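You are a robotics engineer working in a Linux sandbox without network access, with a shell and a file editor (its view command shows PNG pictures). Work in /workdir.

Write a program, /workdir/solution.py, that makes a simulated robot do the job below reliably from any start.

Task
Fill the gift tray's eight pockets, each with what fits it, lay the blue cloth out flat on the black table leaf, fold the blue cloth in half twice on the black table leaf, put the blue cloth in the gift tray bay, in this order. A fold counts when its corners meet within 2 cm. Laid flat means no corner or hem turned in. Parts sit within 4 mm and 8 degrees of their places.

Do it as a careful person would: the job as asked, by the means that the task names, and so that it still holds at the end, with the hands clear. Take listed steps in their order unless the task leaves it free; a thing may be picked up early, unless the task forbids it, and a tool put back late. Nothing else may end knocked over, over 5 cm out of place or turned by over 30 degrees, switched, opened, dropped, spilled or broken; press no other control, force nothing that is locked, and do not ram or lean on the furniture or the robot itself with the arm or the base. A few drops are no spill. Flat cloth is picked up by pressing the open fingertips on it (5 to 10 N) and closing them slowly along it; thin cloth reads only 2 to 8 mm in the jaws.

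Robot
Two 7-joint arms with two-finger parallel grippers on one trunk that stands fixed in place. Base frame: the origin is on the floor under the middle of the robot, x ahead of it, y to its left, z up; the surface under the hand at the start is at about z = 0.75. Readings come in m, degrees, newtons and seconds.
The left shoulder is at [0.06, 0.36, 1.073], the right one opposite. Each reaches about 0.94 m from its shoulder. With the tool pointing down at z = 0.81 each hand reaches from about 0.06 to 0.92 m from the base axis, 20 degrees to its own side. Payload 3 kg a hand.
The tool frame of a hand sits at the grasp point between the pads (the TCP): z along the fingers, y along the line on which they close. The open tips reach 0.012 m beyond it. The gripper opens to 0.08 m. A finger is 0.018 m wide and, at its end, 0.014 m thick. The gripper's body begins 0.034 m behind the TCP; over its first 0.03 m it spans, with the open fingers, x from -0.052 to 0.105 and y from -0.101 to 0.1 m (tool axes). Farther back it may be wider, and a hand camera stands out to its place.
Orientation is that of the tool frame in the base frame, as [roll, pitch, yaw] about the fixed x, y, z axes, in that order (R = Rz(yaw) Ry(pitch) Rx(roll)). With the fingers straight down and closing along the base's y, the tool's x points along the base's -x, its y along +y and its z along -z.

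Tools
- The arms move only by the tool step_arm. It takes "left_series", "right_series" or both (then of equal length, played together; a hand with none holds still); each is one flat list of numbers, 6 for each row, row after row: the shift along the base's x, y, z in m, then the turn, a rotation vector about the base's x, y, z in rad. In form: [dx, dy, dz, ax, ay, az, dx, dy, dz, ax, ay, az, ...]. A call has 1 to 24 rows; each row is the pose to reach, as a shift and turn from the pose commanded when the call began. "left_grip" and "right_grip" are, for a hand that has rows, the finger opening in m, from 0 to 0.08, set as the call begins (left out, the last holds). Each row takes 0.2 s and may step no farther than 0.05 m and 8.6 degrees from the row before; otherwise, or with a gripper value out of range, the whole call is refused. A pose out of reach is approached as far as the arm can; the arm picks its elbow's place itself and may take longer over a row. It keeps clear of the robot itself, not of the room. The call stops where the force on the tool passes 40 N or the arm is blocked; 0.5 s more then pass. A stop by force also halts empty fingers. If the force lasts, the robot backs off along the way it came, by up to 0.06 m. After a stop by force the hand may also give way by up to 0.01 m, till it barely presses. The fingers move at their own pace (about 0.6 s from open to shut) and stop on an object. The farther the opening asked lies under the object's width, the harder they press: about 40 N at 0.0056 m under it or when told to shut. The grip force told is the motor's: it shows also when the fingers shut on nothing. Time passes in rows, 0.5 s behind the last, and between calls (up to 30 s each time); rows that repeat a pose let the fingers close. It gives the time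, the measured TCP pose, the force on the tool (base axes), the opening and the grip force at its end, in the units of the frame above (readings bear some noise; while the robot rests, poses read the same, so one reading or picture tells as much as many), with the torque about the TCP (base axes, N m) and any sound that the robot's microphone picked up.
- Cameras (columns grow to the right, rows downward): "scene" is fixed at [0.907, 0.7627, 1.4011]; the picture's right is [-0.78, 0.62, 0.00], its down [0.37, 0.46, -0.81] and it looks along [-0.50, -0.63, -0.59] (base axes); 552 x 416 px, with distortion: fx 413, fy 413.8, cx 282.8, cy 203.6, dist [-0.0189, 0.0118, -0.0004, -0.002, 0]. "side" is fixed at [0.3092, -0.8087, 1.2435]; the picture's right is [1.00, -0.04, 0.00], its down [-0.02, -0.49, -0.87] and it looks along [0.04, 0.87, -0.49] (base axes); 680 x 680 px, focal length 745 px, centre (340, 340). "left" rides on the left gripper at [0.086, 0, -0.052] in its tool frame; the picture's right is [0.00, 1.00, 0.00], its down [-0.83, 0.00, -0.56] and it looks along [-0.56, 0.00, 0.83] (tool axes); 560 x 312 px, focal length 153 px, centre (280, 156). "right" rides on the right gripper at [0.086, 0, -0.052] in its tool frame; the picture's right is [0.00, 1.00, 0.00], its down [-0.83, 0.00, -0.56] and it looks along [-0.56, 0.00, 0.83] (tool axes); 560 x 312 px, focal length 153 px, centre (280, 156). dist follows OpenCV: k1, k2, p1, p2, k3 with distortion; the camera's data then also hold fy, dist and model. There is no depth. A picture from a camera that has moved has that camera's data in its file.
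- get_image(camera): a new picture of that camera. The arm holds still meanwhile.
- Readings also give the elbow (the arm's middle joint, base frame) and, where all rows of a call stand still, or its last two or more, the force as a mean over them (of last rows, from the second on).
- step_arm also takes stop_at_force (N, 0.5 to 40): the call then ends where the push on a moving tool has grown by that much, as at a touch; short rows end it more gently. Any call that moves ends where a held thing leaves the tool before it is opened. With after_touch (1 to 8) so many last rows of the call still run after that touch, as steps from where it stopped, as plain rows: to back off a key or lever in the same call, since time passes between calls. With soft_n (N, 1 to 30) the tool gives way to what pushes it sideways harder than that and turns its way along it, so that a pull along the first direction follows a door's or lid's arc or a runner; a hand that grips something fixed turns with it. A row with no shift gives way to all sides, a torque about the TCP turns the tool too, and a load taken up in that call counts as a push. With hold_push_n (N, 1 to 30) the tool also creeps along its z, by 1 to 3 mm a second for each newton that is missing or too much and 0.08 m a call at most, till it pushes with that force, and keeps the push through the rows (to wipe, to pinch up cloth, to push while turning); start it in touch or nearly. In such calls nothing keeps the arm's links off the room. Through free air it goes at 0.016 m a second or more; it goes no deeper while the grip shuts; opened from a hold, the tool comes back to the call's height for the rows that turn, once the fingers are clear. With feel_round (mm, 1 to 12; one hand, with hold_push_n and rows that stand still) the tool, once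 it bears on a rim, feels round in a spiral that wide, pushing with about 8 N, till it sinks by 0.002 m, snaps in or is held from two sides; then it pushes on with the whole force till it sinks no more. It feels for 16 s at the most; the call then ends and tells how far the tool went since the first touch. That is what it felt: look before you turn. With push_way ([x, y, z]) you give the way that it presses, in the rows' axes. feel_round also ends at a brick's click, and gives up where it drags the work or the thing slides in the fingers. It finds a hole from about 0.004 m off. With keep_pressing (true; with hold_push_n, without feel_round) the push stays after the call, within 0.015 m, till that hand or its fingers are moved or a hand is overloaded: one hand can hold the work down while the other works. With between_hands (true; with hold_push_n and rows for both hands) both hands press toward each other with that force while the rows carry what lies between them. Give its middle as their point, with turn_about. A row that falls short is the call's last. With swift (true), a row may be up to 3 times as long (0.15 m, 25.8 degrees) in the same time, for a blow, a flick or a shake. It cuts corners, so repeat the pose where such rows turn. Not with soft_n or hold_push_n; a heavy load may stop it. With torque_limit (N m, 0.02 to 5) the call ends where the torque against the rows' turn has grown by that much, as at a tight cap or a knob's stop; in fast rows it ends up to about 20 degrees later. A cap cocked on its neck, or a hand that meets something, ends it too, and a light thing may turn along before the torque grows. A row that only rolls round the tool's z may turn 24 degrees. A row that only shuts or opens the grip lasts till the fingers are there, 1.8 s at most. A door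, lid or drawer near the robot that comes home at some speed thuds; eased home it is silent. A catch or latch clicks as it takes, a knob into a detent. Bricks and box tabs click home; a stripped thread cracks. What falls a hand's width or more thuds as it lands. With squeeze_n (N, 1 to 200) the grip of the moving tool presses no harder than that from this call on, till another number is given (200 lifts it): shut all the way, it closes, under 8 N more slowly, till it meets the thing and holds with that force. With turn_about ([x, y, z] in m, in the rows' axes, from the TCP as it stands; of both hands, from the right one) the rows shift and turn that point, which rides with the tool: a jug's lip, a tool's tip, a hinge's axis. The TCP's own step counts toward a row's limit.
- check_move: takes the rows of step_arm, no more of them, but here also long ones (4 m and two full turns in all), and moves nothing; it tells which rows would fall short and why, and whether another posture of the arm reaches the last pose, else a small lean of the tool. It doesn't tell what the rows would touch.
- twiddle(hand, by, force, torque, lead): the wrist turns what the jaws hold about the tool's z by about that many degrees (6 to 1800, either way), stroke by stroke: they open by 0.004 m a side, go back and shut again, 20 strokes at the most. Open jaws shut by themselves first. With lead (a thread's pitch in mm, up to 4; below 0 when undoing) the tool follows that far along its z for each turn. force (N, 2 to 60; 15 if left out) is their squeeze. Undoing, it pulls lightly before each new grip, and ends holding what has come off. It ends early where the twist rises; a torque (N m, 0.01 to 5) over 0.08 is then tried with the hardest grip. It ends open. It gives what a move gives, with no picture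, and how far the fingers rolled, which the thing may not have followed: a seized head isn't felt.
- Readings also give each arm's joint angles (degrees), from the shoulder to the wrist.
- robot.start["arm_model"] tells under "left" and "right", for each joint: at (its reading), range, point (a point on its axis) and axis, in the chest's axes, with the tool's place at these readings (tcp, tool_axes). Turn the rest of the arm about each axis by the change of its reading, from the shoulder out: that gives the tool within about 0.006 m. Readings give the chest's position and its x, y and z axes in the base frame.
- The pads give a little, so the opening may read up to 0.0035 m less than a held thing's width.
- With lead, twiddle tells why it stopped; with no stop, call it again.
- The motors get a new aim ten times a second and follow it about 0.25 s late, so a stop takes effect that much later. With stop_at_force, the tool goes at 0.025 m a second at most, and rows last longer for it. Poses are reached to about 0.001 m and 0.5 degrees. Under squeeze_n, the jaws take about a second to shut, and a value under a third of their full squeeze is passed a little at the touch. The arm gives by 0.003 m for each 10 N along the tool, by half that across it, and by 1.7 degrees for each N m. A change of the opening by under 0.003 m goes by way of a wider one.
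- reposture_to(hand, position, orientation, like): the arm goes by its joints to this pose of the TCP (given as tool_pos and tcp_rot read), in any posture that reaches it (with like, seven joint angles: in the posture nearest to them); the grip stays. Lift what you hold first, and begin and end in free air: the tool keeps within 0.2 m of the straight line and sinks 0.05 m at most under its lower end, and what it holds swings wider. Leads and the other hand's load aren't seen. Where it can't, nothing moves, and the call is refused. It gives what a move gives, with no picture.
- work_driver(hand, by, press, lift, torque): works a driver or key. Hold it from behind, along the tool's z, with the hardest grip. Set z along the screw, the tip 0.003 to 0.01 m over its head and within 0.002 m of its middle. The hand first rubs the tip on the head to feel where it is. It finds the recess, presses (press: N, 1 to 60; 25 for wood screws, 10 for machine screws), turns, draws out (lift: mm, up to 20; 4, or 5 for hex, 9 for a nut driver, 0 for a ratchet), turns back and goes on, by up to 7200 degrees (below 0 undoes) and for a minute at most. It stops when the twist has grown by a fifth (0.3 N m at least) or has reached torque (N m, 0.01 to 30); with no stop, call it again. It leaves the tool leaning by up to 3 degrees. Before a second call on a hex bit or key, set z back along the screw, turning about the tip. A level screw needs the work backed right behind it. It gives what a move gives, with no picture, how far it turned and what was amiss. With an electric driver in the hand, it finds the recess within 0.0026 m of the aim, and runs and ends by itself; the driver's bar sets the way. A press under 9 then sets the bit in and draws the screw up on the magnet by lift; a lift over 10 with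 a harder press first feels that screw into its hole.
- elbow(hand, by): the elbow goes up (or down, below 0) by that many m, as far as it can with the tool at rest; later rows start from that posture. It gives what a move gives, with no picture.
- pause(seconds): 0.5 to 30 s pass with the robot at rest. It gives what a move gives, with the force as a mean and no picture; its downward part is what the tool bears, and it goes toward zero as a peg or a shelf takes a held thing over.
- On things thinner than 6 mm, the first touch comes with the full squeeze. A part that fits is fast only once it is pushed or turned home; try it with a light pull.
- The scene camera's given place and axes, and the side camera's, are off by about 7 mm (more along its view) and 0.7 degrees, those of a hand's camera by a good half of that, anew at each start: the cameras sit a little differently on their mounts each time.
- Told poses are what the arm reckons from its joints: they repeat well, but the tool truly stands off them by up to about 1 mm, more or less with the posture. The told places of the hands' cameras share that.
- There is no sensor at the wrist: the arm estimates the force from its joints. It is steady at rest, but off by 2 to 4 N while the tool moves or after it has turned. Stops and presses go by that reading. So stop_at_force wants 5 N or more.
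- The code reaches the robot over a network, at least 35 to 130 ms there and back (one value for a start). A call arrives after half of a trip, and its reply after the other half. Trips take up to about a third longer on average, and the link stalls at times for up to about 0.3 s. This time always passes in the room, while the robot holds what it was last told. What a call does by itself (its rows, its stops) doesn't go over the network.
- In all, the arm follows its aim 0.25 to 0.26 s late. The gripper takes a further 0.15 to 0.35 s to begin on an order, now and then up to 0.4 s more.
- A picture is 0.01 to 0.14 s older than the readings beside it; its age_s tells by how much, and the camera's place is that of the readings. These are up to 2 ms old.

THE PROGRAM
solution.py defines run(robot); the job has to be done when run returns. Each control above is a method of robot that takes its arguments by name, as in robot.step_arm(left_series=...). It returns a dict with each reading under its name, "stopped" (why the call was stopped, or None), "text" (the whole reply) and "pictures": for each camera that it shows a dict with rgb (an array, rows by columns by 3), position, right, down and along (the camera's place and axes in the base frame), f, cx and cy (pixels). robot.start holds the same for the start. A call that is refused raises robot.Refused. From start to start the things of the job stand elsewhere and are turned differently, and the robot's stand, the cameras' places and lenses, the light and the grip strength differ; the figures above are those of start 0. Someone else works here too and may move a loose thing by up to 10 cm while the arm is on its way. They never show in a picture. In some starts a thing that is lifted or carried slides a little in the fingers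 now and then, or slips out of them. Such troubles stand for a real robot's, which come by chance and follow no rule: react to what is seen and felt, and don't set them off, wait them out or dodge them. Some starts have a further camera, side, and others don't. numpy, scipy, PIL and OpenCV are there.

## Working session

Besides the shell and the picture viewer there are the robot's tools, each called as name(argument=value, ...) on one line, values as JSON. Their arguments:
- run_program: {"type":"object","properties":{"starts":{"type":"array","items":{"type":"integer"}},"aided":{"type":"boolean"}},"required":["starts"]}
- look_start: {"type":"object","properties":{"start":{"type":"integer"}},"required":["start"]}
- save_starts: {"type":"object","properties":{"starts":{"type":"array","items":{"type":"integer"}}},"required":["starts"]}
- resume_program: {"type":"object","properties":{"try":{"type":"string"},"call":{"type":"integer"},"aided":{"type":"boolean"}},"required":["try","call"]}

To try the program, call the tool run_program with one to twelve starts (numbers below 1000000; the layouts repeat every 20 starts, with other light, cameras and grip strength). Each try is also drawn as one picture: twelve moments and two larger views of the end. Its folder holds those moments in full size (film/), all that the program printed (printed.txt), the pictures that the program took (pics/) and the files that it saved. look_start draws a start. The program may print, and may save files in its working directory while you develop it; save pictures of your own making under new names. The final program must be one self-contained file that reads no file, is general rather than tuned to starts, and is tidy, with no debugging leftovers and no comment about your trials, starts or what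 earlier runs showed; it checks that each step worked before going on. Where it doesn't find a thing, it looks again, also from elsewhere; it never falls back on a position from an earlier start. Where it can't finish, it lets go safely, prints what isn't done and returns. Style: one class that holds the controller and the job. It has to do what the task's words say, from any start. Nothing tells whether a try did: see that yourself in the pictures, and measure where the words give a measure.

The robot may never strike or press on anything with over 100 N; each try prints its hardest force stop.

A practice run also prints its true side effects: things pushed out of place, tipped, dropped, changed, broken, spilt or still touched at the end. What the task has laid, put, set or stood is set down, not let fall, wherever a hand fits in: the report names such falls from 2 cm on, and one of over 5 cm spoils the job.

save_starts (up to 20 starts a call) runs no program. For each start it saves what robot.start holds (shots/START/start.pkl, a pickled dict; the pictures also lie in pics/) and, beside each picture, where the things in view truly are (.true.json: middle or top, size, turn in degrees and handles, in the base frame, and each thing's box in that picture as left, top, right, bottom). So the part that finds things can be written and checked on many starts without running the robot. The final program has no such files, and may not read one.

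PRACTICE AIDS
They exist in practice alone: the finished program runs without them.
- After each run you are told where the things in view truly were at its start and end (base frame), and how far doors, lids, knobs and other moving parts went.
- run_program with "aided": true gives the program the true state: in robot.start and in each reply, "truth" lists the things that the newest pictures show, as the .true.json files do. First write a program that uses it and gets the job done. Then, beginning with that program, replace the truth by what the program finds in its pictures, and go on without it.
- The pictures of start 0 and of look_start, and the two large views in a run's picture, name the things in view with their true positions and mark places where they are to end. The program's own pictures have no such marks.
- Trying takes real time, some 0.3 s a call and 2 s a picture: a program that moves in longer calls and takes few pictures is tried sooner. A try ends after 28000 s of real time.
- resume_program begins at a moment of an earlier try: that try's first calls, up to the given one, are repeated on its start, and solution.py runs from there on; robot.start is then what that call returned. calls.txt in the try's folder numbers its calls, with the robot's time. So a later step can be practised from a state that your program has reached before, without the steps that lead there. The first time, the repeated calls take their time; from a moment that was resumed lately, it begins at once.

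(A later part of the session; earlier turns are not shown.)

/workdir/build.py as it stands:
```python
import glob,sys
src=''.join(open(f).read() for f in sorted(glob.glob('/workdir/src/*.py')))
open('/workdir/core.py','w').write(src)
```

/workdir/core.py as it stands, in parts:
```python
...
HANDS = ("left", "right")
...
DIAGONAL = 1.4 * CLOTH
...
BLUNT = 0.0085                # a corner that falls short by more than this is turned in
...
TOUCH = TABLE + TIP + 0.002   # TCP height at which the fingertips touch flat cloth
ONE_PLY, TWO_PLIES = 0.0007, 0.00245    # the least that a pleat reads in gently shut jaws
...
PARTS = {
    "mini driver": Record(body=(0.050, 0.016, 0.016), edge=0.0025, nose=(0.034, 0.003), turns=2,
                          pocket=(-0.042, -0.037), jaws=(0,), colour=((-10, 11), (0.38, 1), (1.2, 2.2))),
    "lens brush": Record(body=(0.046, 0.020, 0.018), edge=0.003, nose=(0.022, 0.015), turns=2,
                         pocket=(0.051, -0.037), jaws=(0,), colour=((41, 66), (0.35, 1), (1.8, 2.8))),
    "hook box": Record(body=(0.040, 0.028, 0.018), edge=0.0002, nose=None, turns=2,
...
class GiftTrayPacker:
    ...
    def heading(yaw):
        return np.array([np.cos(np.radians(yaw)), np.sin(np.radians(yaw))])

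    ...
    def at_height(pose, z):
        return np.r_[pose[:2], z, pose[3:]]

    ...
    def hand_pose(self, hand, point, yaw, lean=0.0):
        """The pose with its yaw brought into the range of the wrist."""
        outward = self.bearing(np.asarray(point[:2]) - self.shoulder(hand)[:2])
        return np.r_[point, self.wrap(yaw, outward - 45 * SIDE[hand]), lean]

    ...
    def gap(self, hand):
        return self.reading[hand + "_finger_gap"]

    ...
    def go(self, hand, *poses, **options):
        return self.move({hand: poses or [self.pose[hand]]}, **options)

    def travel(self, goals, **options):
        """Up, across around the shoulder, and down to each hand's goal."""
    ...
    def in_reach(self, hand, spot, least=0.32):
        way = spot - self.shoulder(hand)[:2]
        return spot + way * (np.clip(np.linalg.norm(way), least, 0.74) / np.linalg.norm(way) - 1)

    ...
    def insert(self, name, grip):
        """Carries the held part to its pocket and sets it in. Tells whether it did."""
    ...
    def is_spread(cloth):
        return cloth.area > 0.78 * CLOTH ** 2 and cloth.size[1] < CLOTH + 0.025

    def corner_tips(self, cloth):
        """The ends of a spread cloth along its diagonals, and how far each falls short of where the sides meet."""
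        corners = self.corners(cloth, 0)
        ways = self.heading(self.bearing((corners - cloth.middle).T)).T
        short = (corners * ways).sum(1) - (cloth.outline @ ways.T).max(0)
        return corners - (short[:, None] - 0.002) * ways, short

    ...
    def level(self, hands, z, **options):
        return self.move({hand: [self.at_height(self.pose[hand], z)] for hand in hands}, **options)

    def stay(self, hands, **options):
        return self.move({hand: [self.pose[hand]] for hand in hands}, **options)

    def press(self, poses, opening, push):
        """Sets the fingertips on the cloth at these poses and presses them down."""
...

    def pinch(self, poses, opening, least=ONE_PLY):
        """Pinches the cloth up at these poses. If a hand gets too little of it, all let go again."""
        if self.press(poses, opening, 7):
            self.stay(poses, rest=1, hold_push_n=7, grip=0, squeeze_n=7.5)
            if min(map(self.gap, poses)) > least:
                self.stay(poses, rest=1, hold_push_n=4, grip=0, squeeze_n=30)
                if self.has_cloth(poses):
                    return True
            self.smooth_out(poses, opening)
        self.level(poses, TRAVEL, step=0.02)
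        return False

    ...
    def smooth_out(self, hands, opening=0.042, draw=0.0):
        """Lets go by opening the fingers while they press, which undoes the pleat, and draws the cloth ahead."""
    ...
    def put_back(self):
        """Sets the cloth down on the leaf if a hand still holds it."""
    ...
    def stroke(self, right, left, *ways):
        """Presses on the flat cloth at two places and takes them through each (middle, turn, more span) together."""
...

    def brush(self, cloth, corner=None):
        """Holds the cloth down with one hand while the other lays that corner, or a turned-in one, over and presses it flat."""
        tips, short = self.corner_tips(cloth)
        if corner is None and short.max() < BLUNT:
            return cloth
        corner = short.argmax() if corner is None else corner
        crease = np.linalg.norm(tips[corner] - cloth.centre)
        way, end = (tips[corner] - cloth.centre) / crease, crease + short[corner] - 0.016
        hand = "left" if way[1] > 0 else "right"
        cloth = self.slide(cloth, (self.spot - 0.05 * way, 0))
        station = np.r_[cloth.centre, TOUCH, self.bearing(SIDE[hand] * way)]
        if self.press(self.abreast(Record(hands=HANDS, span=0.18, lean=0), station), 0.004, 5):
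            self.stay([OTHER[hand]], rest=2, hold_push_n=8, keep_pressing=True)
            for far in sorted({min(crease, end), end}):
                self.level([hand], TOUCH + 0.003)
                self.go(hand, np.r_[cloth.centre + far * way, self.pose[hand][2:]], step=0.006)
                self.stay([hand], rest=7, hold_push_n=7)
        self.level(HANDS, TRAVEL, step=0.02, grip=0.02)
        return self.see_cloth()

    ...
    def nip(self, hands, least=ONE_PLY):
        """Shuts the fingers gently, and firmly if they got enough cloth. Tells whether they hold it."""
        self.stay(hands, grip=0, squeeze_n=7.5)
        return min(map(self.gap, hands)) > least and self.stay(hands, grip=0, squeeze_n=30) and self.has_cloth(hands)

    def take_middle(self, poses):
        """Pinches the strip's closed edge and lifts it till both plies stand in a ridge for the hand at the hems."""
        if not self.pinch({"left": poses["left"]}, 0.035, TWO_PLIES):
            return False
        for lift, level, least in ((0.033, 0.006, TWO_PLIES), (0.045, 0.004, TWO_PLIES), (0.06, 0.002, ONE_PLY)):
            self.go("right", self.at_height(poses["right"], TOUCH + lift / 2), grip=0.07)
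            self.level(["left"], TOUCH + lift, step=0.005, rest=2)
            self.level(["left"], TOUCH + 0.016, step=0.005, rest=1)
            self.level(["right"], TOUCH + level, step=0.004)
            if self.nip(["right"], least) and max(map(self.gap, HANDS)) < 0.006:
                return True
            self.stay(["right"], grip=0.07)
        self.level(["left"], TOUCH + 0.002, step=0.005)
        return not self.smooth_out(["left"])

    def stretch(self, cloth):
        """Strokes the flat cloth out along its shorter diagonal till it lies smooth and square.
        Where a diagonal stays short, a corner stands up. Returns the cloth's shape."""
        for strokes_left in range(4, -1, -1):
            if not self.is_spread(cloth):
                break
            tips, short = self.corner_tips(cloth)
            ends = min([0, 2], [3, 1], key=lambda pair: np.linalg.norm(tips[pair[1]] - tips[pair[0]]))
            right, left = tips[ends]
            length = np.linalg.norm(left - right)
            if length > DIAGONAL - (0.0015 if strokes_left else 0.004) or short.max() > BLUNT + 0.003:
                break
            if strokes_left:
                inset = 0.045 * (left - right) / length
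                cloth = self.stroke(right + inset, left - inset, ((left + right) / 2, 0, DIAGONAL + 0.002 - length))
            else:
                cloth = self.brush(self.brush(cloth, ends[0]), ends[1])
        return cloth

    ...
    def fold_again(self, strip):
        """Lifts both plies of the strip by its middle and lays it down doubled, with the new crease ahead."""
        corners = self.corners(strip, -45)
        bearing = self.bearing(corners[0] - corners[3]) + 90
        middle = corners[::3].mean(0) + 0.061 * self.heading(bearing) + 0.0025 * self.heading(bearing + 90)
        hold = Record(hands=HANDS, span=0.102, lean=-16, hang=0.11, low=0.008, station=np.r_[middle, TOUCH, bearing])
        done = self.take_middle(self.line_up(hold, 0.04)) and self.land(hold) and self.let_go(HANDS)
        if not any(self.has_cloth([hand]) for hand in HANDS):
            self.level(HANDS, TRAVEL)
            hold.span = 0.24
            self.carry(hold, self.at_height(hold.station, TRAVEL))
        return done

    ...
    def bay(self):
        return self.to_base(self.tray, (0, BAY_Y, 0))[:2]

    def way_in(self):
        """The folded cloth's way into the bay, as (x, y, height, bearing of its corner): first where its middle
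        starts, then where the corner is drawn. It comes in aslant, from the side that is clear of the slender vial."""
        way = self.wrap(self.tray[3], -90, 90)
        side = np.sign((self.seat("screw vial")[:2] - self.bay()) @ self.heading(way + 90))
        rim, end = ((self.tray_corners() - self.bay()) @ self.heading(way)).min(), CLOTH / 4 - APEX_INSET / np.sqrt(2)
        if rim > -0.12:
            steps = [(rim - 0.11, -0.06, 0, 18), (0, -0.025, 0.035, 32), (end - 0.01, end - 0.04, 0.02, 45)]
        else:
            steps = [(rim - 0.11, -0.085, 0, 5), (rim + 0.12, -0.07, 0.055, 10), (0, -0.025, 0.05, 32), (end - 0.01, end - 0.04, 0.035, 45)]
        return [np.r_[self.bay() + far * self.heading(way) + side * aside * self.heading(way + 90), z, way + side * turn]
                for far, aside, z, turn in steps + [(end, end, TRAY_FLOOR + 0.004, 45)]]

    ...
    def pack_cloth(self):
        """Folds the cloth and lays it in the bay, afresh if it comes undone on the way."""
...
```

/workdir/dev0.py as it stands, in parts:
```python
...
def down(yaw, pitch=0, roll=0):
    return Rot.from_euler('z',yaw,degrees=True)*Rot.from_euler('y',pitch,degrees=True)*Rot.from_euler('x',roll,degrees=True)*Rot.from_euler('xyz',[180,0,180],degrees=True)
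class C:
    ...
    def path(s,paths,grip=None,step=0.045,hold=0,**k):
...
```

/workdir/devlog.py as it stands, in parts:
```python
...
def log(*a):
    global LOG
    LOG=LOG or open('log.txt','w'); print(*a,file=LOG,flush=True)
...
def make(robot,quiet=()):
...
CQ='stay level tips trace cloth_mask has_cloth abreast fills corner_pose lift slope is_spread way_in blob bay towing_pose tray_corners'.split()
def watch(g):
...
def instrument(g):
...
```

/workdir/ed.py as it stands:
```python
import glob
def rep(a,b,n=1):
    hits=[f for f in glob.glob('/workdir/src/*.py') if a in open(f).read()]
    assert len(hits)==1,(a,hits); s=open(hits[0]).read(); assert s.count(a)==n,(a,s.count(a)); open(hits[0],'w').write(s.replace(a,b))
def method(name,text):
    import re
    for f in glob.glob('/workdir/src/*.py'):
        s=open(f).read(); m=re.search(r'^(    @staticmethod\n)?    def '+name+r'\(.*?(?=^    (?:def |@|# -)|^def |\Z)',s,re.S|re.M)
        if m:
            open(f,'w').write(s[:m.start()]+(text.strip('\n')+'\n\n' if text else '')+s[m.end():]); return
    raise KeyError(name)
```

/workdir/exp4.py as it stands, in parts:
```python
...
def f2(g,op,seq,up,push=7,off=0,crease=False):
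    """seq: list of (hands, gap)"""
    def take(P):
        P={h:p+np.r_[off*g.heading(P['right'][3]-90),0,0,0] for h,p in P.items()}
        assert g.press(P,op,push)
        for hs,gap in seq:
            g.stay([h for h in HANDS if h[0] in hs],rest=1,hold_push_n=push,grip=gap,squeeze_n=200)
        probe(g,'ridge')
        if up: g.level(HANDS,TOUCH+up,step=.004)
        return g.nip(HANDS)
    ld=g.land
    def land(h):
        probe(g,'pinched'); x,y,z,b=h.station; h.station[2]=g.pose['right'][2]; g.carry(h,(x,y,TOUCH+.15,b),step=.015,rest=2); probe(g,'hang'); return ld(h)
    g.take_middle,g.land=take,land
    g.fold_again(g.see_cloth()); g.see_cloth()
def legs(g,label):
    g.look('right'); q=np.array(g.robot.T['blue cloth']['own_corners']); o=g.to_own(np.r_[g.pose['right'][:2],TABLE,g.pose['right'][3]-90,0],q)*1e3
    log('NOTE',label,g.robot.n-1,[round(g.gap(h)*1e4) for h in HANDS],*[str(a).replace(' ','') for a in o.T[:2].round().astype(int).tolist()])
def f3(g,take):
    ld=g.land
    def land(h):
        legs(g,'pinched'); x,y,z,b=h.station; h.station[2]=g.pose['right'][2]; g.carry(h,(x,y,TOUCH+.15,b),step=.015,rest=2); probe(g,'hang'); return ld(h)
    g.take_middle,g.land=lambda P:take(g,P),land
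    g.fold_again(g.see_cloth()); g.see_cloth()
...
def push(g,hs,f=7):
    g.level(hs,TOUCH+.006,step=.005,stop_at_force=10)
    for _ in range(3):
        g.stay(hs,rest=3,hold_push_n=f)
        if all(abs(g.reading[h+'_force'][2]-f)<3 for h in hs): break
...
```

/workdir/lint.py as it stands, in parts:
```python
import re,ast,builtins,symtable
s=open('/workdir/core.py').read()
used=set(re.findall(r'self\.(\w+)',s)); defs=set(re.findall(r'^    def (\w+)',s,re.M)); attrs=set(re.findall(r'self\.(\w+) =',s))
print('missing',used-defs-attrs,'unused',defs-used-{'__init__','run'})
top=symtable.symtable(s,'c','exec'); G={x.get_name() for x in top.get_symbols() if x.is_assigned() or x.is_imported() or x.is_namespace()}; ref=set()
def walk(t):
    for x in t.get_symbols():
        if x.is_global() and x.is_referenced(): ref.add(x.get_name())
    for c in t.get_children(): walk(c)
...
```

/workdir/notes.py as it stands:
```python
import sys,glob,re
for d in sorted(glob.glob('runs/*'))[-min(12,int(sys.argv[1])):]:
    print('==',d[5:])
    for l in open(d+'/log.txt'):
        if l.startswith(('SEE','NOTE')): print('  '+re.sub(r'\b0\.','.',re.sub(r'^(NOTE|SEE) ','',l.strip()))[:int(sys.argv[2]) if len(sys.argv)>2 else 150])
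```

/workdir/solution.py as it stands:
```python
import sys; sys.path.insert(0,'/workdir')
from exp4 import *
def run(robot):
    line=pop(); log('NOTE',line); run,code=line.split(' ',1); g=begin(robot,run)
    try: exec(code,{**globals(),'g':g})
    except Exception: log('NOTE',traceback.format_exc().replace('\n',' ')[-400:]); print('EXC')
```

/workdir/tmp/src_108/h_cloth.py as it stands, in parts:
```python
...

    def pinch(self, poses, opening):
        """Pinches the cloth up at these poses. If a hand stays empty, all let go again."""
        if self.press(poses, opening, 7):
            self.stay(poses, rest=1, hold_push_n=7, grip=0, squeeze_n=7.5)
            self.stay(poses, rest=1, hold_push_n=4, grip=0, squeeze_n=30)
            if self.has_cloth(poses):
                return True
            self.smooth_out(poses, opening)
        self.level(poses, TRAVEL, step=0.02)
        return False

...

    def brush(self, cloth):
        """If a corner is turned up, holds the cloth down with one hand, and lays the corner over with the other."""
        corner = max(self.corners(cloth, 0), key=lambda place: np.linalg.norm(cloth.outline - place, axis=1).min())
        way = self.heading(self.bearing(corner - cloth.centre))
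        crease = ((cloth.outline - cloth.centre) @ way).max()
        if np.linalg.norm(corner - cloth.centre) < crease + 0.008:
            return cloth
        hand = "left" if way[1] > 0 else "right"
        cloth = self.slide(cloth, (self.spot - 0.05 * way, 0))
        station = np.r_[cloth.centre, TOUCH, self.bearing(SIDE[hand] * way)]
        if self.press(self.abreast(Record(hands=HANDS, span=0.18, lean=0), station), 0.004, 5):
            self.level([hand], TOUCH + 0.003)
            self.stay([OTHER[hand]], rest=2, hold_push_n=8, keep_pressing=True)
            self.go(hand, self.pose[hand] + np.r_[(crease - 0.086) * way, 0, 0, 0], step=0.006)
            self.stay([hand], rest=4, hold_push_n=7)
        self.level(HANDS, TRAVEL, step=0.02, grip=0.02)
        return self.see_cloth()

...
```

resume_program(try="109_start185", call=358, aided=true)

```text
start 185: the program ran to its end; ended at 738 s after 43 calls; force stops 0; side effects: none; picture: runs/110_start185/film.png
truly, at the start (base frame, m): gift tray middle [0.426, -0.285, 0.758], turned 166.0 degrees; cleaner bottle middle [0.419, 0.17, 0.763], turned -120.0 degrees; mini driver middle [0.55, 0.384, 0.758], turned 95.0 degrees; lens brush middle [0.613, 0.249, 0.759], turned 14.0 degrees; gel pot middle [0.432, 0.323, 0.761], turned 164.0 degrees; pad pot middle [0.348, 0.289, 0.76], turned 175.0 degrees; screw vial middle [0.607, 0.09, 0.763], turned -82.0 degrees; hook box middle [0.513, 0.243, 0.759], turned 151.0 degrees; wax cube middle [0.566, 0.029, 0.761], turned 156.0 degrees; blue cloth middle [0.46, 0.022, 0.764], its own corners [[0.436, 0.116, 0.751], [0.443, 0.012, 0.75], [0.505, -0.105, 0.751], [0.529, 0.103, 0.751]], 39% lying open; black table leaf top [0.468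, 0.05, 0.75], turned -90.0 degrees; gift tray bay top [0.411, -0.342, 0.753], turned 166.0 degrees; box near end wall middle [0.696, 0.216, 0.806], turned to 3.0 degrees (shut 0.0, open 90.0); corner tab middle [0.691, 0.169, 0.807], turned to 5.0 degrees (shut 0.0, open 90.0); box near end wall middle [0.695, 0.214, 0.803], turned to 0.0 degrees (shut 0.0, open 90.0); corner tab middle [0.691, 0.166, 0.804], turned to 0.0 degrees (shut 0.0, open 90.0)
truly, at the end (base frame, m): gift tray middle [0.426, -0.284, 0.758], turned 166.0 degrees; cleaner bottle middle [0.479, -0.22, 0.767], turned 167.0 degrees; mini driver middle [0.475, -0.258, 0.762], turned 166.0 degrees; lens brush middle [0.385, -0.236, 0.763], turned 166.0 degrees; gel pot middle [0.384, -0.193, 0.765], turned 33.0 degrees; pad pot middle [0.43, -0.167, 0.764], turned -34.0 degrees; screw vial middle [0.388, -0.15, 0.767], turned 85.0 degrees; hook box middle [0.515, -0.187, 0.763], turned 166.0 degrees; wax cube middle [0.47, -0.175, 0.765], turned -13.0 degrees; blue cloth middle [0.458, -0.017, 0.753], its own corners [[0.404, -0.083, 0.752], [0.408, -0.082, 0.754], [0.414, -0.082, 0.751], [0.406, -0.077, 0.751]], 26% lying open; black table leaf top [0.468, 0.05, 0.75], turned -90.0 degrees; gift tray bay top [0.412, -0.342, 0.753], turned 166.0 degrees; left temple arm middle [0.7, -0.109, 0.779], turned to -0.0 degrees (shut 85.0, open 0.0); corner tab middle [0.691, 0.169, 0.807], turned to 5.0 degrees (shut 0.0, open 90.0); corner tab middle [0.691, 0.166, 0.804], turned to 0.0 degrees (shut 0.0, open 90.0); box near end wall middle [0.695, 0.214, 0.803], turned to 0.0 degrees (shut 0.0, open 90.0)
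truly, parts that move: box near end wall turns from 0 (shut) to 90 (open) degrees: 3 at the start, 3 to 3 on the way, 3 at the end; corner tab turns from 0 (shut) to 90 (open) degrees: 5 at the start, 0 to 5 on the way, 5 at the end; box near end wall turns from 0 (shut) to 90 (open) degrees: 0 at the start, 0 to 0 on the way, 0 at the end; corner tab turns from 0 (shut) to 90 (open) degrees: 0 at the start, 0 to 0 on the way, 0 at the end; corner tab turns from 0 (shut) to 90 (open) degrees: 0 at the start, 0 to 0 on the way, 0 at the end; lid ear turns from 0 (shut) to 90 (open) degrees: 0 at the start, 0 to 90 on the way, 90 at the end; left temple arm turns from 85 (shut) to 0 (open) degrees: -0 at the start, -0 to -0 on the way, -0 at the end; right temple arm turns from 88 (shut) to 0 (open) degrees: 0 at the start, 0 to 0 on the way, 0 at the end
```

resume_program(try="109_start185", call=358, aided=true)

```text
start 185: the program ran to its end; ended at 726 s after 34 calls; force stops 0; side effects: none; picture: runs/111_start185/film.png
truly, at the start (base frame, m): gift tray middle [0.426, -0.285, 0.758], turned 166.0 degrees; cleaner bottle middle [0.419, 0.17, 0.763], turned -120.0 degrees; mini driver middle [0.55, 0.384, 0.758], turned 95.0 degrees; lens brush middle [0.613, 0.249, 0.759], turned 14.0 degrees; gel pot middle [0.432, 0.323, 0.761], turned 164.0 degrees; pad pot middle [0.348, 0.289, 0.76], turned 175.0 degrees; screw vial middle [0.607, 0.09, 0.763], turned -82.0 degrees; hook box middle [0.513, 0.243, 0.759], turned 151.0 degrees; wax cube middle [0.566, 0.029, 0.761], turned 156.0 degrees; blue cloth middle [0.46, 0.022, 0.764], its own corners [[0.436, 0.116, 0.751], [0.443, 0.012, 0.75], [0.505, -0.105, 0.751], [0.529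, 0.103, 0.751]], 39% lying open; black table leaf top [0.468, 0.05, 0.75], turned -90.0 degrees; gift tray bay top [0.411, -0.342, 0.753], turned 166.0 degrees; box near end wall middle [0.696, 0.216, 0.806], turned to 3.0 degrees (shut 0.0, open 90.0); corner tab middle [0.691, 0.169, 0.807], turned to 5.0 degrees (shut 0.0, open 90.0); box near end wall middle [0.695, 0.214, 0.803], turned to 0.0 degrees (shut 0.0, open 90.0); corner tab middle [0.691, 0.166, 0.804], turned to 0.0 degrees (shut 0.0, open 90.0)
truly, at the end (base frame, m): gift tray middle [0.426, -0.284, 0.758], turned 166.0 degrees; cleaner bottle middle [0.479, -0.22, 0.767], turned 167.0 degrees; mini driver middle [0.475, -0.258, 0.762], turned 166.0 degrees; lens brush middle [0.385, -0.236, 0.763], turned 166.0 degrees; gel pot middle [0.384, -0.193, 0.765], turned 33.0 degrees; pad pot middle [0.43, -0.167, 0.764], turned -34.0 degrees; screw vial middle [0.388, -0.15, 0.767], turned 85.0 degrees; hook box middle [0.515, -0.187, 0.763], turned 166.0 degrees; wax cube middle [0.47, -0.175, 0.765], turned -13.0 degrees; blue cloth middle [0.453, -0.012, 0.754], its own corners [[0.389, -0.071, 0.751], [0.402, -0.078, 0.754], [0.414, -0.078, 0.754], [0.392, -0.061, 0.751]], 27% lying open; black table leaf top [0.468, 0.05, 0.75], turned -90.0 degrees; gift tray bay top [0.412, -0.342, 0.753], turned 166.0 degrees; left temple arm middle [0.7, -0.109, 0.779], turned to -0.0 degrees (shut 85.0, open 0.0); corner tab middle [0.691, 0.169, 0.807], turned to 5.0 degrees (shut 0.0, open 90.0); corner tab middle [0.691, 0.166, 0.804], turned to 0.0 degrees (shut 0.0, open 90.0); box near end wall middle [0.695, 0.214, 0.803], turned to 0.0 degrees (shut 0.0, open 90.0)
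truly, parts that move: box near end wall turns from 0 (shut) to 90 (open) degrees: 3 at the start, 3 to 3 on the way, 3 at the end; corner tab turns from 0 (shut) to 90 (open) degrees: 5 at the start, 5 to 5 on the way, 5 at the end; box near end wall turns from 0 (shut) to 90 (open) degrees: 0 at the start, 0 to 0 on the way, 0 at the end; corner tab turns from 0 (shut) to 90 (open) degrees: 0 at the start, 0 to 0 on the way, 0 at the end; left temple arm turns from 85 (shut) to 0 (open) degrees: -0 at the start, -0 to -0 on the way, -0 at the end; box near end wall turns from 0 (shut) to 90 (open) degrees: 0 at the start, 0 to 0 on the way, 0 at the end; right temple arm turns from 88 (shut) to 0 (open) degrees: 0 at the start, 0 to 0 on the way, 0 at the end
```

```bash
cd /workdir && python3 notes.py 2 170; grep -E '^(SEE|NOTE)' runs/109_start185/log.txt | sed -n '/fold_again/,/SQUARE/p' | cut -c1-170
```

```text
== 110_start185
  109_start185 f3(g,tA)
  0 STRIP @4 .51 .5 [128,252] .97 z10 s [-59,-61,-60,-57] t [125,122,-124,-124] z [1,3,1,1]
  fold_again
  left 1 [22, 700] [-120,-118,122,123] [6,4,3,6]
  tent 2 [22, 700] [-118,-117,119,119] [6,4,8,10]
  pressed 3 [22, 700] [-118,-116,119,120] [5,3,8,10]
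  mid 4 [22, 351] [-99,-93,101,102] [-8,-10,-5,-3]
  gentle .0039
  pinched 5 [22, 34] [-98,-96,98,98] [-13,-14,-12,-11]
  hang 6 @29 [22, 34] [0,-5,7,5] [-67,-67,-67,-64] [45,51,51,48] 147
  8 SQUARE @43 .26 a161 [127,131] .97 z13 s [-4,0,6,-2] t [-2,-1,-1,4] z [2,4,1,1] MAX 10
== 111_start185
  109_start185 f3(g,tB)
  0 STRIP @4 .51 .5 [128,251] .98 z10 s [-59,-61,-60,-58] t [125,123,-123,-124] z [1,3,1,1]
  fold_again
  both 1 [27, 452] [-103,-101,110,111] [-10,-11,-11,-8]
  gentle .0031
  pinched 2 [21, 28] [-105,-98,96,104] [-9,-11,-18,-13]
  hang 3 @20 [21, 28] [-8,-12,14,3] [-58,-68,-70,-58] [39,56,55,41] 149
  5 SQUARE @34 .27 a167 [129,135] .95 z21 s [-10,3,15,-7] t [1,-6,-6,11] z [1,4,4,1] MAX 28
NOTE fold_again
SEE 81 SQUARE @391 0.26 a160 [128,129] 0.97 z14 s [-2,-2,6,0] t [-2,0,-2,3] z [2,4,1,1] MAX 9
```

```bash
cd /workdir && python3 fs.py 109 | sed -E 's/ \| (toppled|stood|print|tilts)[^|]*//g; s/Traceback.*RuntimeError/ERR/; s/File "[^|]*//g' | cut -c1-330
```

```text
== 109_start180 101@359 ?[155,229] z53 [114,118,188,103] [228,119,1] | 
  D.36D.52D.49D.51D.52D.42D.37D.54D.84q.84q.83i.94bFFFF[344,324,21]b.94F[344,334,13]bFFFFFF[347,337,10]b.94F[343,337,9]bFF[343,337,9] | 141@843 s [-61,-59,-49,-58] t [-127,-119,127,109] | no pinch @853 [0.035, 0.04] | 142@859 s [-60,-61,-53,-59] t [-124,-119,127,107] | no pinch @869 [0.035, 0.04] | 143@875 s [-61,-61,-54,-60] t 
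== 109_start181 112@430 ?[124,197] z49 [99,61,102,114] [158,61,3] | 
  D.35D.38D.38D.88q.89q.89i.76D.9q.92q.93i.76D.81q.8q.83i.84q.84i.85q.89i.94b.94FFFFF[345,342,5] | 146@800 s [-61,-59,-58,-60] t [120,-121,-124,121] | no pinch @810 [0.0349, 0.0398] | 147@816 s [-60,-55,-57,-60] t [119,-118,-123,122] | 149@854 ?[136,149] z25 [14,38,16,63] [51,50,7] | 150@856 ?[136,149] z25 [14,38,16,63] [51,50,7
== 109_start182 101@432 ?[147,242] z51 [102,156,206,120] [249,135,2] | 
  D.76D.8q.8q.81i.87q.87i.87q.87i.9D.9q.94qFFFFF[345,340,6] | 120@655 s [-58,-58,-56,-56] t [-121,-122,124,117] | 122@682 S[129,130] z16 s [9,-3,-7,1] t [-4,4,-1,2] MAX 17 | 123@689 S[129,130] z16 s [-10,4,4,1] t [-2,0,5,-2] MAX 18 | apex 40 | bay 124 @705 [-2 3] y-10 [130 135] a158 in100 MAX 22| toppled scr 88 127 @725| print 0
== 109_start184 80@287 ?[153,188] z53 [118,64,109,128] [178,61,2] | 
  D.41D.36Da192D.5D.52DFFFFF[344,340,8] | 102@532 s [-52,-57,-58,-57] t [127,118,-121,-119] | 104@559 S[127,134] z17 s [-9,7,5,-5] t [1,-4,-2,4] MAX 18 | 105@567 S[127,135] z18 s [5,-6,-5,6] t [7,-5,-4,3] MAX 19 | apex 26 | bay 106 @582 [2 0] y-6 [130 135] a153 in100 MAX 19| toppled pad 81 109 @601| print 0.132
== 109_start185 71@260 ?[153,230] z47 [104,132,209,94] [232,125,1] | 
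  D.89q.91iFFFFF[347,346,2] | 79@358 s [-59,-61,-60,-58] t [125,123,-123,-124] | 81@391 S[128,129] z14 s [-2,-2,6,0] t [-2,0,-2,3] MAX 9 | 82@402 S[128,129] z12 s [2,2,-6,2] t [3,0,0,-3] MAX 9 | apex 29 | bay 83 @418 [-1 2] y-7 [128 136] a157 in100 MAX 13| toppled scr 88 86 @438| print 0.219| pockets()                           
== 109_start187 70@251 ?[131,220] z52 [106,98,171,108] [203,114,2] | 
  D.66D.88q.89q.93i.95b.93.94FFFF[343,342,13]bFF[342,344,12]bFFFF[341,346,13] | 92@498 s [-57,-58,-53,-60] t [-121,-122,123,122] | no pinch @509 [0.0349, 0.0397] | 93@515 s [-57,-57,-56,-59] t [-122,-122,123,121] | 95@548 S[129,135] z22 s [13,-7,-8,3] t [-7,7,4,-4] MAX 24 | 96@556 ?[129,136] z22 s [-13,10,8,-5] t [-8,3,5,0] MAX 
== 109_start188 86@310 ?[173,230] z54 [112,110,208,170] [220,143,20] | 
  D.56D.92q.93iFFFFF[347,340,7] | 97@441 s [-57,-59,-60,-59] t [123,119,-124,-122] | no pinch @451 [0.035, 0.0399] | 98@457 s [-58,-59,-60,-59] t [124,119,-124,-123] | no pinch @467 [0.035, 0.0399] | 99@473 s [-59,-58,-59,-60] t [123,118,-124,-123] | 101@500 ?[147,158] z30 [51,25,75,5] [74,52,12] | 102@502 ?[146,159] z30 [51,25,
  D.48D.68D.92q.92q.93iFFFFF[345,343,3] | 117@678 s [-59,-57,-56,-60] t [119,117,-127,-126] | 119@712 S[129,131] z16 s [-6,-3,-1,9] t [0,3,-1,-3] MAX 15 | 120@720 S[129,129] z16 s [4,4,0,-8] t [4,0,1,-4] MAX 15 | apex 24 | bay 121 @736 [-6 3] y-17 [128 142] a157 in100 MAX 23 | 122@754 ?[138,170] z28 [117,33,55,127] [84,38,12] | 
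== 109_start190 83@302 ?[154,185] z51 [112,69,134,117] [180,86,11] | 
  Da169D.41D.51D.47D(p@437).63D.85q.87q.91i.92.89.95F[337,330,21].99b.95.97b.97FF[339,344,17] | 109@628 s [-54,-60,-58,-54] t [117,-120,-123,120] | 111@667 S[128,135] z23 s [-5,16,-4,-7] t [6,-7,-3,6] MAX 31 | 112@675 S[128,136] z23 s [7,-13,-2,8] t [3,-12,5,4] MAX 29 | apex 45 | bay 113 @690 [-4 -6] y2 [126 137] a149 in100 MAX 
== 109_start192 89@308 ?[162,205] z52 [114,83,196,123] [197,136,2] | 
  D.34D(p@361).44D.75D.9q.9i.92bFFFFFFFF[342,340,10] | 109@553 s [-55,-59,-58,-60] t [-124,-116,119,122] | 111@581 S[128,130] z24 s [-4,12,-1,-8] t [4,-1,0,-2] MAX 21 | 112@589 S[128,130] z23 s [5,-6,1,1] t [3,-11,1,8] MAX 20 | apex 38 | bay 113 @604 [-3 -4] y1 [127 130] a150 in100 MAX 18| toppled scr 88 116 @623| print 0.142| p
== 109_start195 80@256 ?[179,188] z47 [103,95,212,105] [198,141,1] | 
  D.86q.88iFFFFF[347,344,1] | 88@356 s [-61,-46,-55,-59] t [124,115,-125,-123] | 89@384 S[128,131] z13 s [-3,-1,9,-4] t [-6,4,1,0] MAX 14 | 90@392 S[129,131] z13 s [-1,4,-7,3] t [7,-3,-6,2] MAX 14 | apex 35 | bay 91 @407 [ 3 -4] y1 [126 132] a145 in100 MAX 16| toppled gel 82 94 @427| print 0.332
== 109_start197 92@442 ?[161,214] z55 [106,106,191,106] [212,116,2] | 
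  D.42D.73D.92qF[335,332,14]qFFFFF[340,345,14] | 105@616 s [-58,-60,-61,-61] t [-125,117,120,-123] | no pinch @626 [0.035, 0.04] | 106@632 s [-59,-61,-61,-59] t [-125,118,120,-121] | 108@665 ?[142,147] z23 s [-17,1,0,17] t [5,4,7,-14] MAX 40 | 109@667 ?[143,146] z23 s [-17,1,0,17] t [5,4,7,-14] MAX 40 | 
  D.32D.91q.91q.93iFFFFF[334,344,13] | 122@817 s [-53,-59,-60,-62] t [-126,117,117,-124] | 124@851 ?[134,141] z24 s [-19,-1,3,15] t [15,2,-7,-10] MAX 44 | 125@853 ?[133,141] z24 s [-19,-1,3,15] t [15,2,-7,-10] MAX 44
== 109_start198 59@205 ?[146,213] z48 [91,121,205,74] [211,110,1] | 
  D.78DFFFFF[344,346,7] | 69@322 s [-64,-44,-61,-59] t [122,127,-113,-124] | 71@361 S[128,134] z25 s [-8,-2,15,-5] t [-5,11,-8,3] MAX 26 | 72@369 ?[128,136] z25 s [-2,11,-14,4] t [9,-2,-11,4] MAX 27 | apex 35 | bay 73 @384 [ -1 -10] y1 [129 130] a150 in100 MAX 21| toppled scr 88 76 @404| print 0.187| pockets()                   
```

```bash
cd /workdir && cat > tmp/e1.py <<'EOF'
import sys; sys.path.insert(0,'/workdir')
from ed import *
rep("0.061 * self.heading(bearing) + 0.0025 * self.heading(bearing + 90)","0.061 * self.heading(bearing)")
method('stretch','''
    def stretch(self, cloth):
        """Strokes the flat cloth out along its shorter diagonal till it lies smooth and square. Returns its shape."""
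        for _ in range(4):
            if not self.is_spread(cloth):
                break
            tips, short = self.corner_tips(cloth)
            right, left = min(tips[[0, 2]], tips[[3, 1]], key=lambda ends: np.linalg.norm(ends[1] - ends[0]))
            length = np.linalg.norm(left - right)
            if length > DIAGONAL - 0.0015 or short.max() > BLUNT + 0.003:
                break
            inset = 0.045 * (left - right) / length
            cloth = self.stroke(right + inset, left - inset, ((left + right) / 2, 0, DIAGONAL + 0.002 - length))
        return cloth
''')
rep('''    def brush(self, cloth, corner=None):
        """Holds the cloth down with one hand while the other lays that corner, or a turned-in one, over and presses it flat."""
        tips, short = self.corner_tips(cloth)
        if corner is None and short.max() < BLUNT:
            return cloth
        corner = short.argmax() if corner is None else corner
''','''    def brush(self, cloth):
        """Holds the cloth down with one hand while the other lays a turned-in corner over and presses it flat."""
        tips, short = self.corner_tips(cloth)
        corner = short.argmax()
        if short[corner] < BLUNT:
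            return cloth
''')
EOF
python3 tmp/e1.py && python3 build.py && cat >> exp4.py <<'EOF'
def tC(g,P,off=0,op=.035,lift=.025,wide=.07,mid=.035,up=.007,f=7):
    P={h:p+np.r_[off*g.heading(P['right'][3]+90),0,0,0] for h,p in P.items()}; L=['left']
    g.press({'left':P['left']},op,7); g.stay(L,rest=1,hold_push_n=7,grip=0,squeeze_n=7.5); a=g.gap('left'); g.stay(L,rest=1,hold_push_n=4,grip=0,squeeze_n=30)
    g.go('right',g.at_height(P['right'],TOUCH+.016),grip=wide)
    g.level(L,TOUCH+lift,step=.005,rest=1); g.level(L,TOUCH+min(lift,.016),step=.005); legs(g,'tent')
    push(g,['right'],f)
    g.stay(['right'],rest=1,hold_push_n=f,grip=mid,squeeze_n=200 if mid else 7.5); legs(g,'mid')
    if up: g.level(['right'],TOUCH+up,step=.004)
    g.stay(['right'],grip=0,squeeze_n=7.5); log('NOTE gentle',a,g.gap('right')); return g.nip(['right'])
EOF
cat > tmp/queue.txt <<'EOF'
109_start188 f3(g,lambda g,P:tC(g,P,off=.0025))
109_start188 f3(g,lambda g,P:tC(g,P,mid=.025))
EOF
```

```text
(no output)
```

resume_program(try="109_start188", call=441, aided=true)

```text
start 188: the program ran to its end; ended at 870 s after 39 calls; force stops 0; side effects: none; picture: runs/112_start188/film.png
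truly, at the start (base frame, m): gift tray middle [0.495, -0.509, 0.758], turned -173.0 degrees; cleaner bottle middle [0.447, 0.441, 0.763], turned 103.0 degrees; mini driver middle [0.594, 0.075, 0.758], turned -168.0 degrees; lens brush middle [0.667, 0.197, 0.759], turned -154.0 degrees; gel pot middle [0.559, 0.206, 0.761], turned -43.0 degrees; pad pot middle [0.474, 0.174, 0.76], turned 143.0 degrees; screw vial middle [0.588, 0.267, 0.763], turned -54.0 degrees; hook box middle [0.482, 0.097, 0.759], turned -51.0 degrees; wax cube middle [0.616, 0.015, 0.761], turned 106.0 degrees; blue cloth middle [0.494, -0.054, 0.766], its own corners [[0.422, 0.04, 0.77], [0.461, -0.063, 0.752], [0.477, -0.172, 0.751], [0.587, 0.004, 0.751]], 37% lying open; black table leaf top [0.518, -0.05, 0.75], turned -90.0 degrees; gift tray bay top [0.503, -0.568, 0.753], turned -173.0 degrees; corner tab middle [0.754, 0.162, 0.805], turned to 0.0 degrees (shut 0.0, open 90.0); lid ear middle [0.762, 0.207, 0.804], turned to 0.0 degrees (shut 0.0, open 90.0); lid ear middle [0.761, 0.204, 0.802], turned to 0.0 degrees (shut 0.0, open 90.0); box near end wall middle [0.746, 0.116, 0.806], turned to 3.0 degrees (shut 0.0, open 90.0)
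truly, at the end (base frame, m): gift tray middle [0.496, -0.502, 0.758], turned -172.0 degrees; cleaner bottle middle [0.522, -0.424, 0.767], turned -172.0 degrees; mini driver middle [0.532, -0.459, 0.762], turned -172.0 degrees; lens brush middle [0.44, -0.472, 0.763], turned -172.0 degrees; gel pot middle [0.424, -0.431, 0.765], turned 147.0 degrees; pad pot middle [0.455, -0.391, 0.764], turned 141.0 degrees; screw vial middle [0.411, -0.391, 0.767], turned 126.0 degrees; hook box middle [0.543, -0.378, 0.763], turned -173.0 degrees; wax cube middle [0.497, -0.384, 0.765], turned 98.0 degrees; blue cloth middle [0.516, -0.053, 0.756], its own corners [[0.458, -0.115, 0.753], [0.46, -0.114, 0.762], [0.474, -0.116, 0.755], [0.463, -0.106, 0.752]], 25% lying open; black table leaf top [0.518, -0.05, 0.75], turned -90.0 degrees; gift tray bay top [0.504, -0.561, 0.753], turned -172.0 degrees; corner tab middle [0.741, 0.069, 0.807], turned to 5.0 degrees (shut 0.0, open 90.0); corner tab middle [0.741, 0.067, 0.804], turned to 0.0 degrees (shut 0.0, open 90.0); box near end wall middle [0.746, 0.116, 0.806], turned to 3.0 degrees (shut 0.0, open 90.0); box near end wall middle [0.745, 0.114, 0.803], turned to 0.0 degrees (shut 0.0, open 90.0)
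truly, parts that move: corner tab turns from 0 (shut) to 90 (open) degrees: 0 at the start, 0 to 90 on the way, 90 at the end; lid ear turns from 0 (shut) to 90 (open) degrees: 0 at the start, 0 to 0 on the way, 0 at the end; lid ear turns from 0 (shut) to 90 (open) degrees: 0 at the start, 0 to 0 on the way, 0 at the end; box near end wall turns from 0 (shut) to 90 (open) degrees: 3 at the start, 0 to 90 on the way, 0 at the end; lid ear turns from 0 (shut) to 90 (open) degrees: 90 at the start, 90 to 90 on the way, 90 at the end; tuck flap turns from 0 (shut) to 105 (open) degrees: 90 at the start, 90 to 90 on the way, 90 at the end; left temple arm turns from 85 (shut) to 0 (open) degrees: -0 at the start, -0 to -0 on the way, -0 at the end; right temple arm turns from 88 (shut) to 0 (open) degrees: 0 at the start, 0 to 0 on the way, 0 at the end
```

resume_program(try="109_start188", call=441, aided=true)

```text
start 188: the program ran to its end; ended at 873 s after 40 calls; force stops 0; side effects: none; picture: runs/113_start188/film.png
truly, at the start (base frame, m): gift tray middle [0.495, -0.509, 0.758], turned -173.0 degrees; cleaner bottle middle [0.447, 0.441, 0.763], turned 103.0 degrees; mini driver middle [0.594, 0.075, 0.758], turned -168.0 degrees; lens brush middle [0.667, 0.197, 0.759], turned -154.0 degrees; gel pot middle [0.559, 0.206, 0.761], turned -43.0 degrees; pad pot middle [0.474, 0.174, 0.76], turned 143.0 degrees; screw vial middle [0.588, 0.267, 0.763], turned -54.0 degrees; hook box middle [0.482, 0.097, 0.759], turned -51.0 degrees; wax cube middle [0.616, 0.015, 0.761], turned 106.0 degrees; blue cloth middle [0.494, -0.054, 0.766], its own corners [[0.422, 0.04, 0.77], [0.461, -0.063, 0.752], [0.477, -0.172, 0.751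], [0.587, 0.004, 0.751]], 37% lying open; black table leaf top [0.518, -0.05, 0.75], turned -90.0 degrees; gift tray bay top [0.503, -0.568, 0.753], turned -173.0 degrees; corner tab middle [0.754, 0.162, 0.805], turned to 0.0 degrees (shut 0.0, open 90.0); lid ear middle [0.762, 0.207, 0.804], turned to 0.0 degrees (shut 0.0, open 90.0); lid ear middle [0.761, 0.204, 0.802], turned to 0.0 degrees (shut 0.0, open 90.0); box near end wall middle [0.746, 0.116, 0.806], turned to 3.0 degrees (shut 0.0, open 90.0)
truly, at the end (base frame, m): gift tray middle [0.496, -0.502, 0.758], turned -172.0 degrees; cleaner bottle middle [0.522, -0.424, 0.767], turned -172.0 degrees; mini driver middle [0.532, -0.459, 0.762], turned -172.0 degrees; lens brush middle [0.44, -0.472, 0.763], turned -172.0 degrees; gel pot middle [0.424, -0.431, 0.765], turned 147.0 degrees; pad pot middle [0.455, -0.391, 0.764], turned 141.0 degrees; screw vial middle [0.411, -0.391, 0.767], turned 126.0 degrees; hook box middle [0.543, -0.378, 0.763], turned -173.0 degrees; wax cube middle [0.497, -0.384, 0.765], turned 98.0 degrees; blue cloth middle [0.517, -0.058, 0.754], its own corners [[0.461, -0.123, 0.756], [0.476, -0.122, 0.765], [0.478, -0.126, 0.756], [0.465, -0.119, 0.754]], 27% lying open; black table leaf top [0.518, -0.05, 0.75], turned -90.0 degrees; gift tray bay top [0.504, -0.561, 0.753], turned -172.0 degrees; corner tab middle [0.741, 0.069, 0.807], turned to 5.0 degrees (shut 0.0, open 90.0); corner tab middle [0.741, 0.067, 0.804], turned to 0.0 degrees (shut 0.0, open 90.0); box near end wall middle [0.746, 0.116, 0.806], turned to 3.0 degrees (shut 0.0, open 90.0); box near end wall middle [0.745, 0.114, 0.803], turned to 0.0 degrees (shut 0.0, open 90.0)
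truly, parts that move: corner tab turns from 0 (shut) to 90 (open) degrees: 0 at the start, 0 to 0 on the way, 0 at the end; lid ear turns from 0 (shut) to 90 (open) degrees: 0 at the start, 0 to 0 on the way, 0 at the end; lid ear turns from 0 (shut) to 90 (open) degrees: 0 at the start, 0 to 0 on the way, 0 at the end; box near end wall turns from 0 (shut) to 90 (open) degrees: 3 at the start, 0 to 3 on the way, 0 at the end; corner tab turns from 0 (shut) to 90 (open) degrees: 5 at the start, 5 to 5 on the way, 5 at the end; corner tab turns from 0 (shut) to 90 (open) degrees: 0 at the start, 0 to 0 on the way, 0 at the end; box near end wall turns from 0 (shut) to 90 (open) degrees: 3 at the start, 3 to 3 on the way, 3 at the end; box near end wall turns from 0 (shut) to 90 (open) degrees: 0 at the start, 0 to 0 on the way, 0 at the end
```

```bash
cd /workdir && python3 notes.py 2 170
```

```text
== 112_start188
  109_start188 f3(g,lambda g,P:tC(g,P,off=.0025))
  0 STRIP @3 .5 .5 [129,252] .96 z17 s [-57,-59,-59,-58] t [123,119,-124,-123] z [1,8,4,1]
  fold_again
  tent 1 [18, 700] [-122,-118,117,116] [11,10,10,9]
  mid 2 [18, 350] [-105,-100,98,96] [-2,-2,-4,-4]
  gentle .0021 .0098
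  pinched 3 [18, 28] [-95,-94,98,98] [-10,-9,-6,-5]
  hang 4 @25 [18, 28] [8,-14,16,13] [-55,-56,-68,-63] [48,56,58,54] 149
  6 SQUARE @39 .25 a161 [130,131] .95 z24 s [-6,-4,10,-1] t [-2,-1,-3,7] z [3,12,5,2] MAX 16
== 113_start188
  109_start188 f3(g,lambda g,P:tC(g,P,mid=.025))
  0 STRIP @3 .5 .5 [129,252] .96 z17 s [-57,-59,-59,-58] t [123,119,-124,-123] z [1,8,4,1]
  fold_again
  tent 1 [21, 700] [-121,-115,119,118] [10,8,9,10]
  mid 2 [21, 245] [-97,-90,95,94] [-4,-4,-4,-4]
  gentle .0028 .0042
  pinched 3 [21, 32] [-97,-83,94,96] [-8,-13,-9,-6]
  hang 4 @26 [21, 32] [3,-10,15,9] [-65,-67,-68,-64] [47,68,57,50] 148
  6 ? @40 .27 a166 [127,137] .95 z30 s [-9,6,8,-5] t [-1,1,-4,4] z [6,15,6,4] MAX 18
```

```bash
cd /workdir && cat > tmp/e2.py <<'EOF'
import sys; sys.path.insert(0,'/workdir')
from ed import *
method('press','''
    def bear_down(self, hands, push):
        """Lowers the fingertips onto the cloth till they press with that force."""
        self.level(hands, TOUCH + 0.006, step=0.005, stop_at_force=10)
        for _ in range(3):
            self.stay(hands, rest=3, hold_push_n=push)
            if all(abs(self.reading[hand + "_force"][2] - push) < 3 for hand in hands):
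                break

    def press(self, poses, opening, push):
        """Sets the fingertips on the cloth at these poses and presses them down."""
        if not self.travel({hand: self.at_height(pose, TOUCH + 0.05) for hand, pose in poses.items()}, grip=opening):
            return False
        self.bear_down(poses, push)
        return all(np.linalg.norm((self.pose[hand] - pose)[:3]) < 0.02 for hand, pose in poses.items())
''')
rep("def pinch(self, poses, opening, least=ONE_PLY):","def pinch(self, poses, opening):")
rep("if min(map(self.gap, poses)) > least:","if min(map(self.gap, poses)) > ONE_PLY:")
rep("If a hand gets too little of it, all let go again.","If a hand stays empty, all let go again.")
method('take_middle','''
    def take_middle(self, poses):
        """Pinches the strip's closed edge and lifts it till the middle line buckles. The hand at the hems
        presses on both flanks, shoves both plies up into one ridge, and grips that."""
        if not self.pinch({"left": poses["left"]}, 0.035):
            return False
        self.go("right", self.at_height(poses["right"], TOUCH + 0.016), grip=0.07)
        self.go("left", *(self.at_height(self.pose["left"], TOUCH + z) for z in (0.025, 0.025, 0.016)), step=0.005)
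        self.bear_down(["right"], 7)
        self.stay(["right"], rest=1, hold_push_n=7, grip=0.035, squeeze_n=200)
        for level, least in ((0.007, TWO_PLIES), (0.002, ONE_PLY)):
            self.level(["right"], TOUCH + level, step=0.004)
            if self.nip(["right"], least):
                return True
            self.stay(["right"], grip=0.04)
        self.level(["left"], TOUCH + 0.002, step=0.005)
        return not self.smooth_out(HANDS, 0.07)
''')
rep('''            steps = [(rim - 0.11, -0.085, 0, 5), (rim + 0.12, -0.07, 0.055, 10), (0, -0.025, 0.05, 32), (end - 0.01, end - 0.04, 0.035, 45)]
''','''            steps = [(rim - 0.11, -0.085, 0, 5), (rim + 0.12, -0.07, 0.055, 5), (0.02, -0.055, 0.05, 12),
                     (end + 0.005, -0.02, 0.04, 26), (end + 0.003, end - 0.03, 0.025, 40)]
''')
EOF
python3 tmp/e2.py && python3 build.py && python3 lint.py | tail -5; cat > sol_cyc.py <<'EOF'
import sys; sys.path.insert(0,'/workdir')
from devlog import *
from exp4 import legs
def run(robot):
    t=time.time(); g=instrument(watch(make(robot,CQ)))
    lf=g.choose_hem
    def ch(*a):
        if time.time()-t>1850: raise RuntimeError('time')
        return lf(*a)
    g.choose_hem=ch
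    qt=g.iron
    def it(*a):
        if time.time()-t>1950: raise RuntimeError('time')
        return qt(*a)
    g.iron=it
    sv=g.survey
    def survey(*a):
        if g.spot is not None or time.time()-t>1300: raise RuntimeError('survey')
        return sv(*a)
    g.survey=survey
    nip,ld=g.nip,g.land
    def np_(hs,*a):
        if a: legs(g,'mid')
        return nip(hs,*a)
    def land(h): legs(g,'held2'); return ld(h)
    g.nip,g.land=np_,land
    try:
        g.run(); log('NOTE tilts',[g.robot.T[n].get('tilt',0) for n in PARTS],round(time.time()-t))
        while time.time()-t<1700 and len(g.packed)==8:
            log('NOTE again'); s=g.hand_pose('right',np.r_[g.in_reach('right',g.bay(),.28),TOUCH+.012],0)
            any(g.pinch({'right':s},o) for o in (.04,.05,.06)); g.put_back(); g.pack_cloth()
    except Exception: log('NOTE ERR',traceback.format_exc().strip().split('\n')[-1]); log(traceback.format_exc())
    print(len(g.packed),round(time.time()-t),g.robot.calls)
EOF
cp sol_cyc.py solution.py; cp -r src tmp/src_114
```

```text
missing set() unused set()
undefined set() unused globals set() lines 1614 widest 139
```

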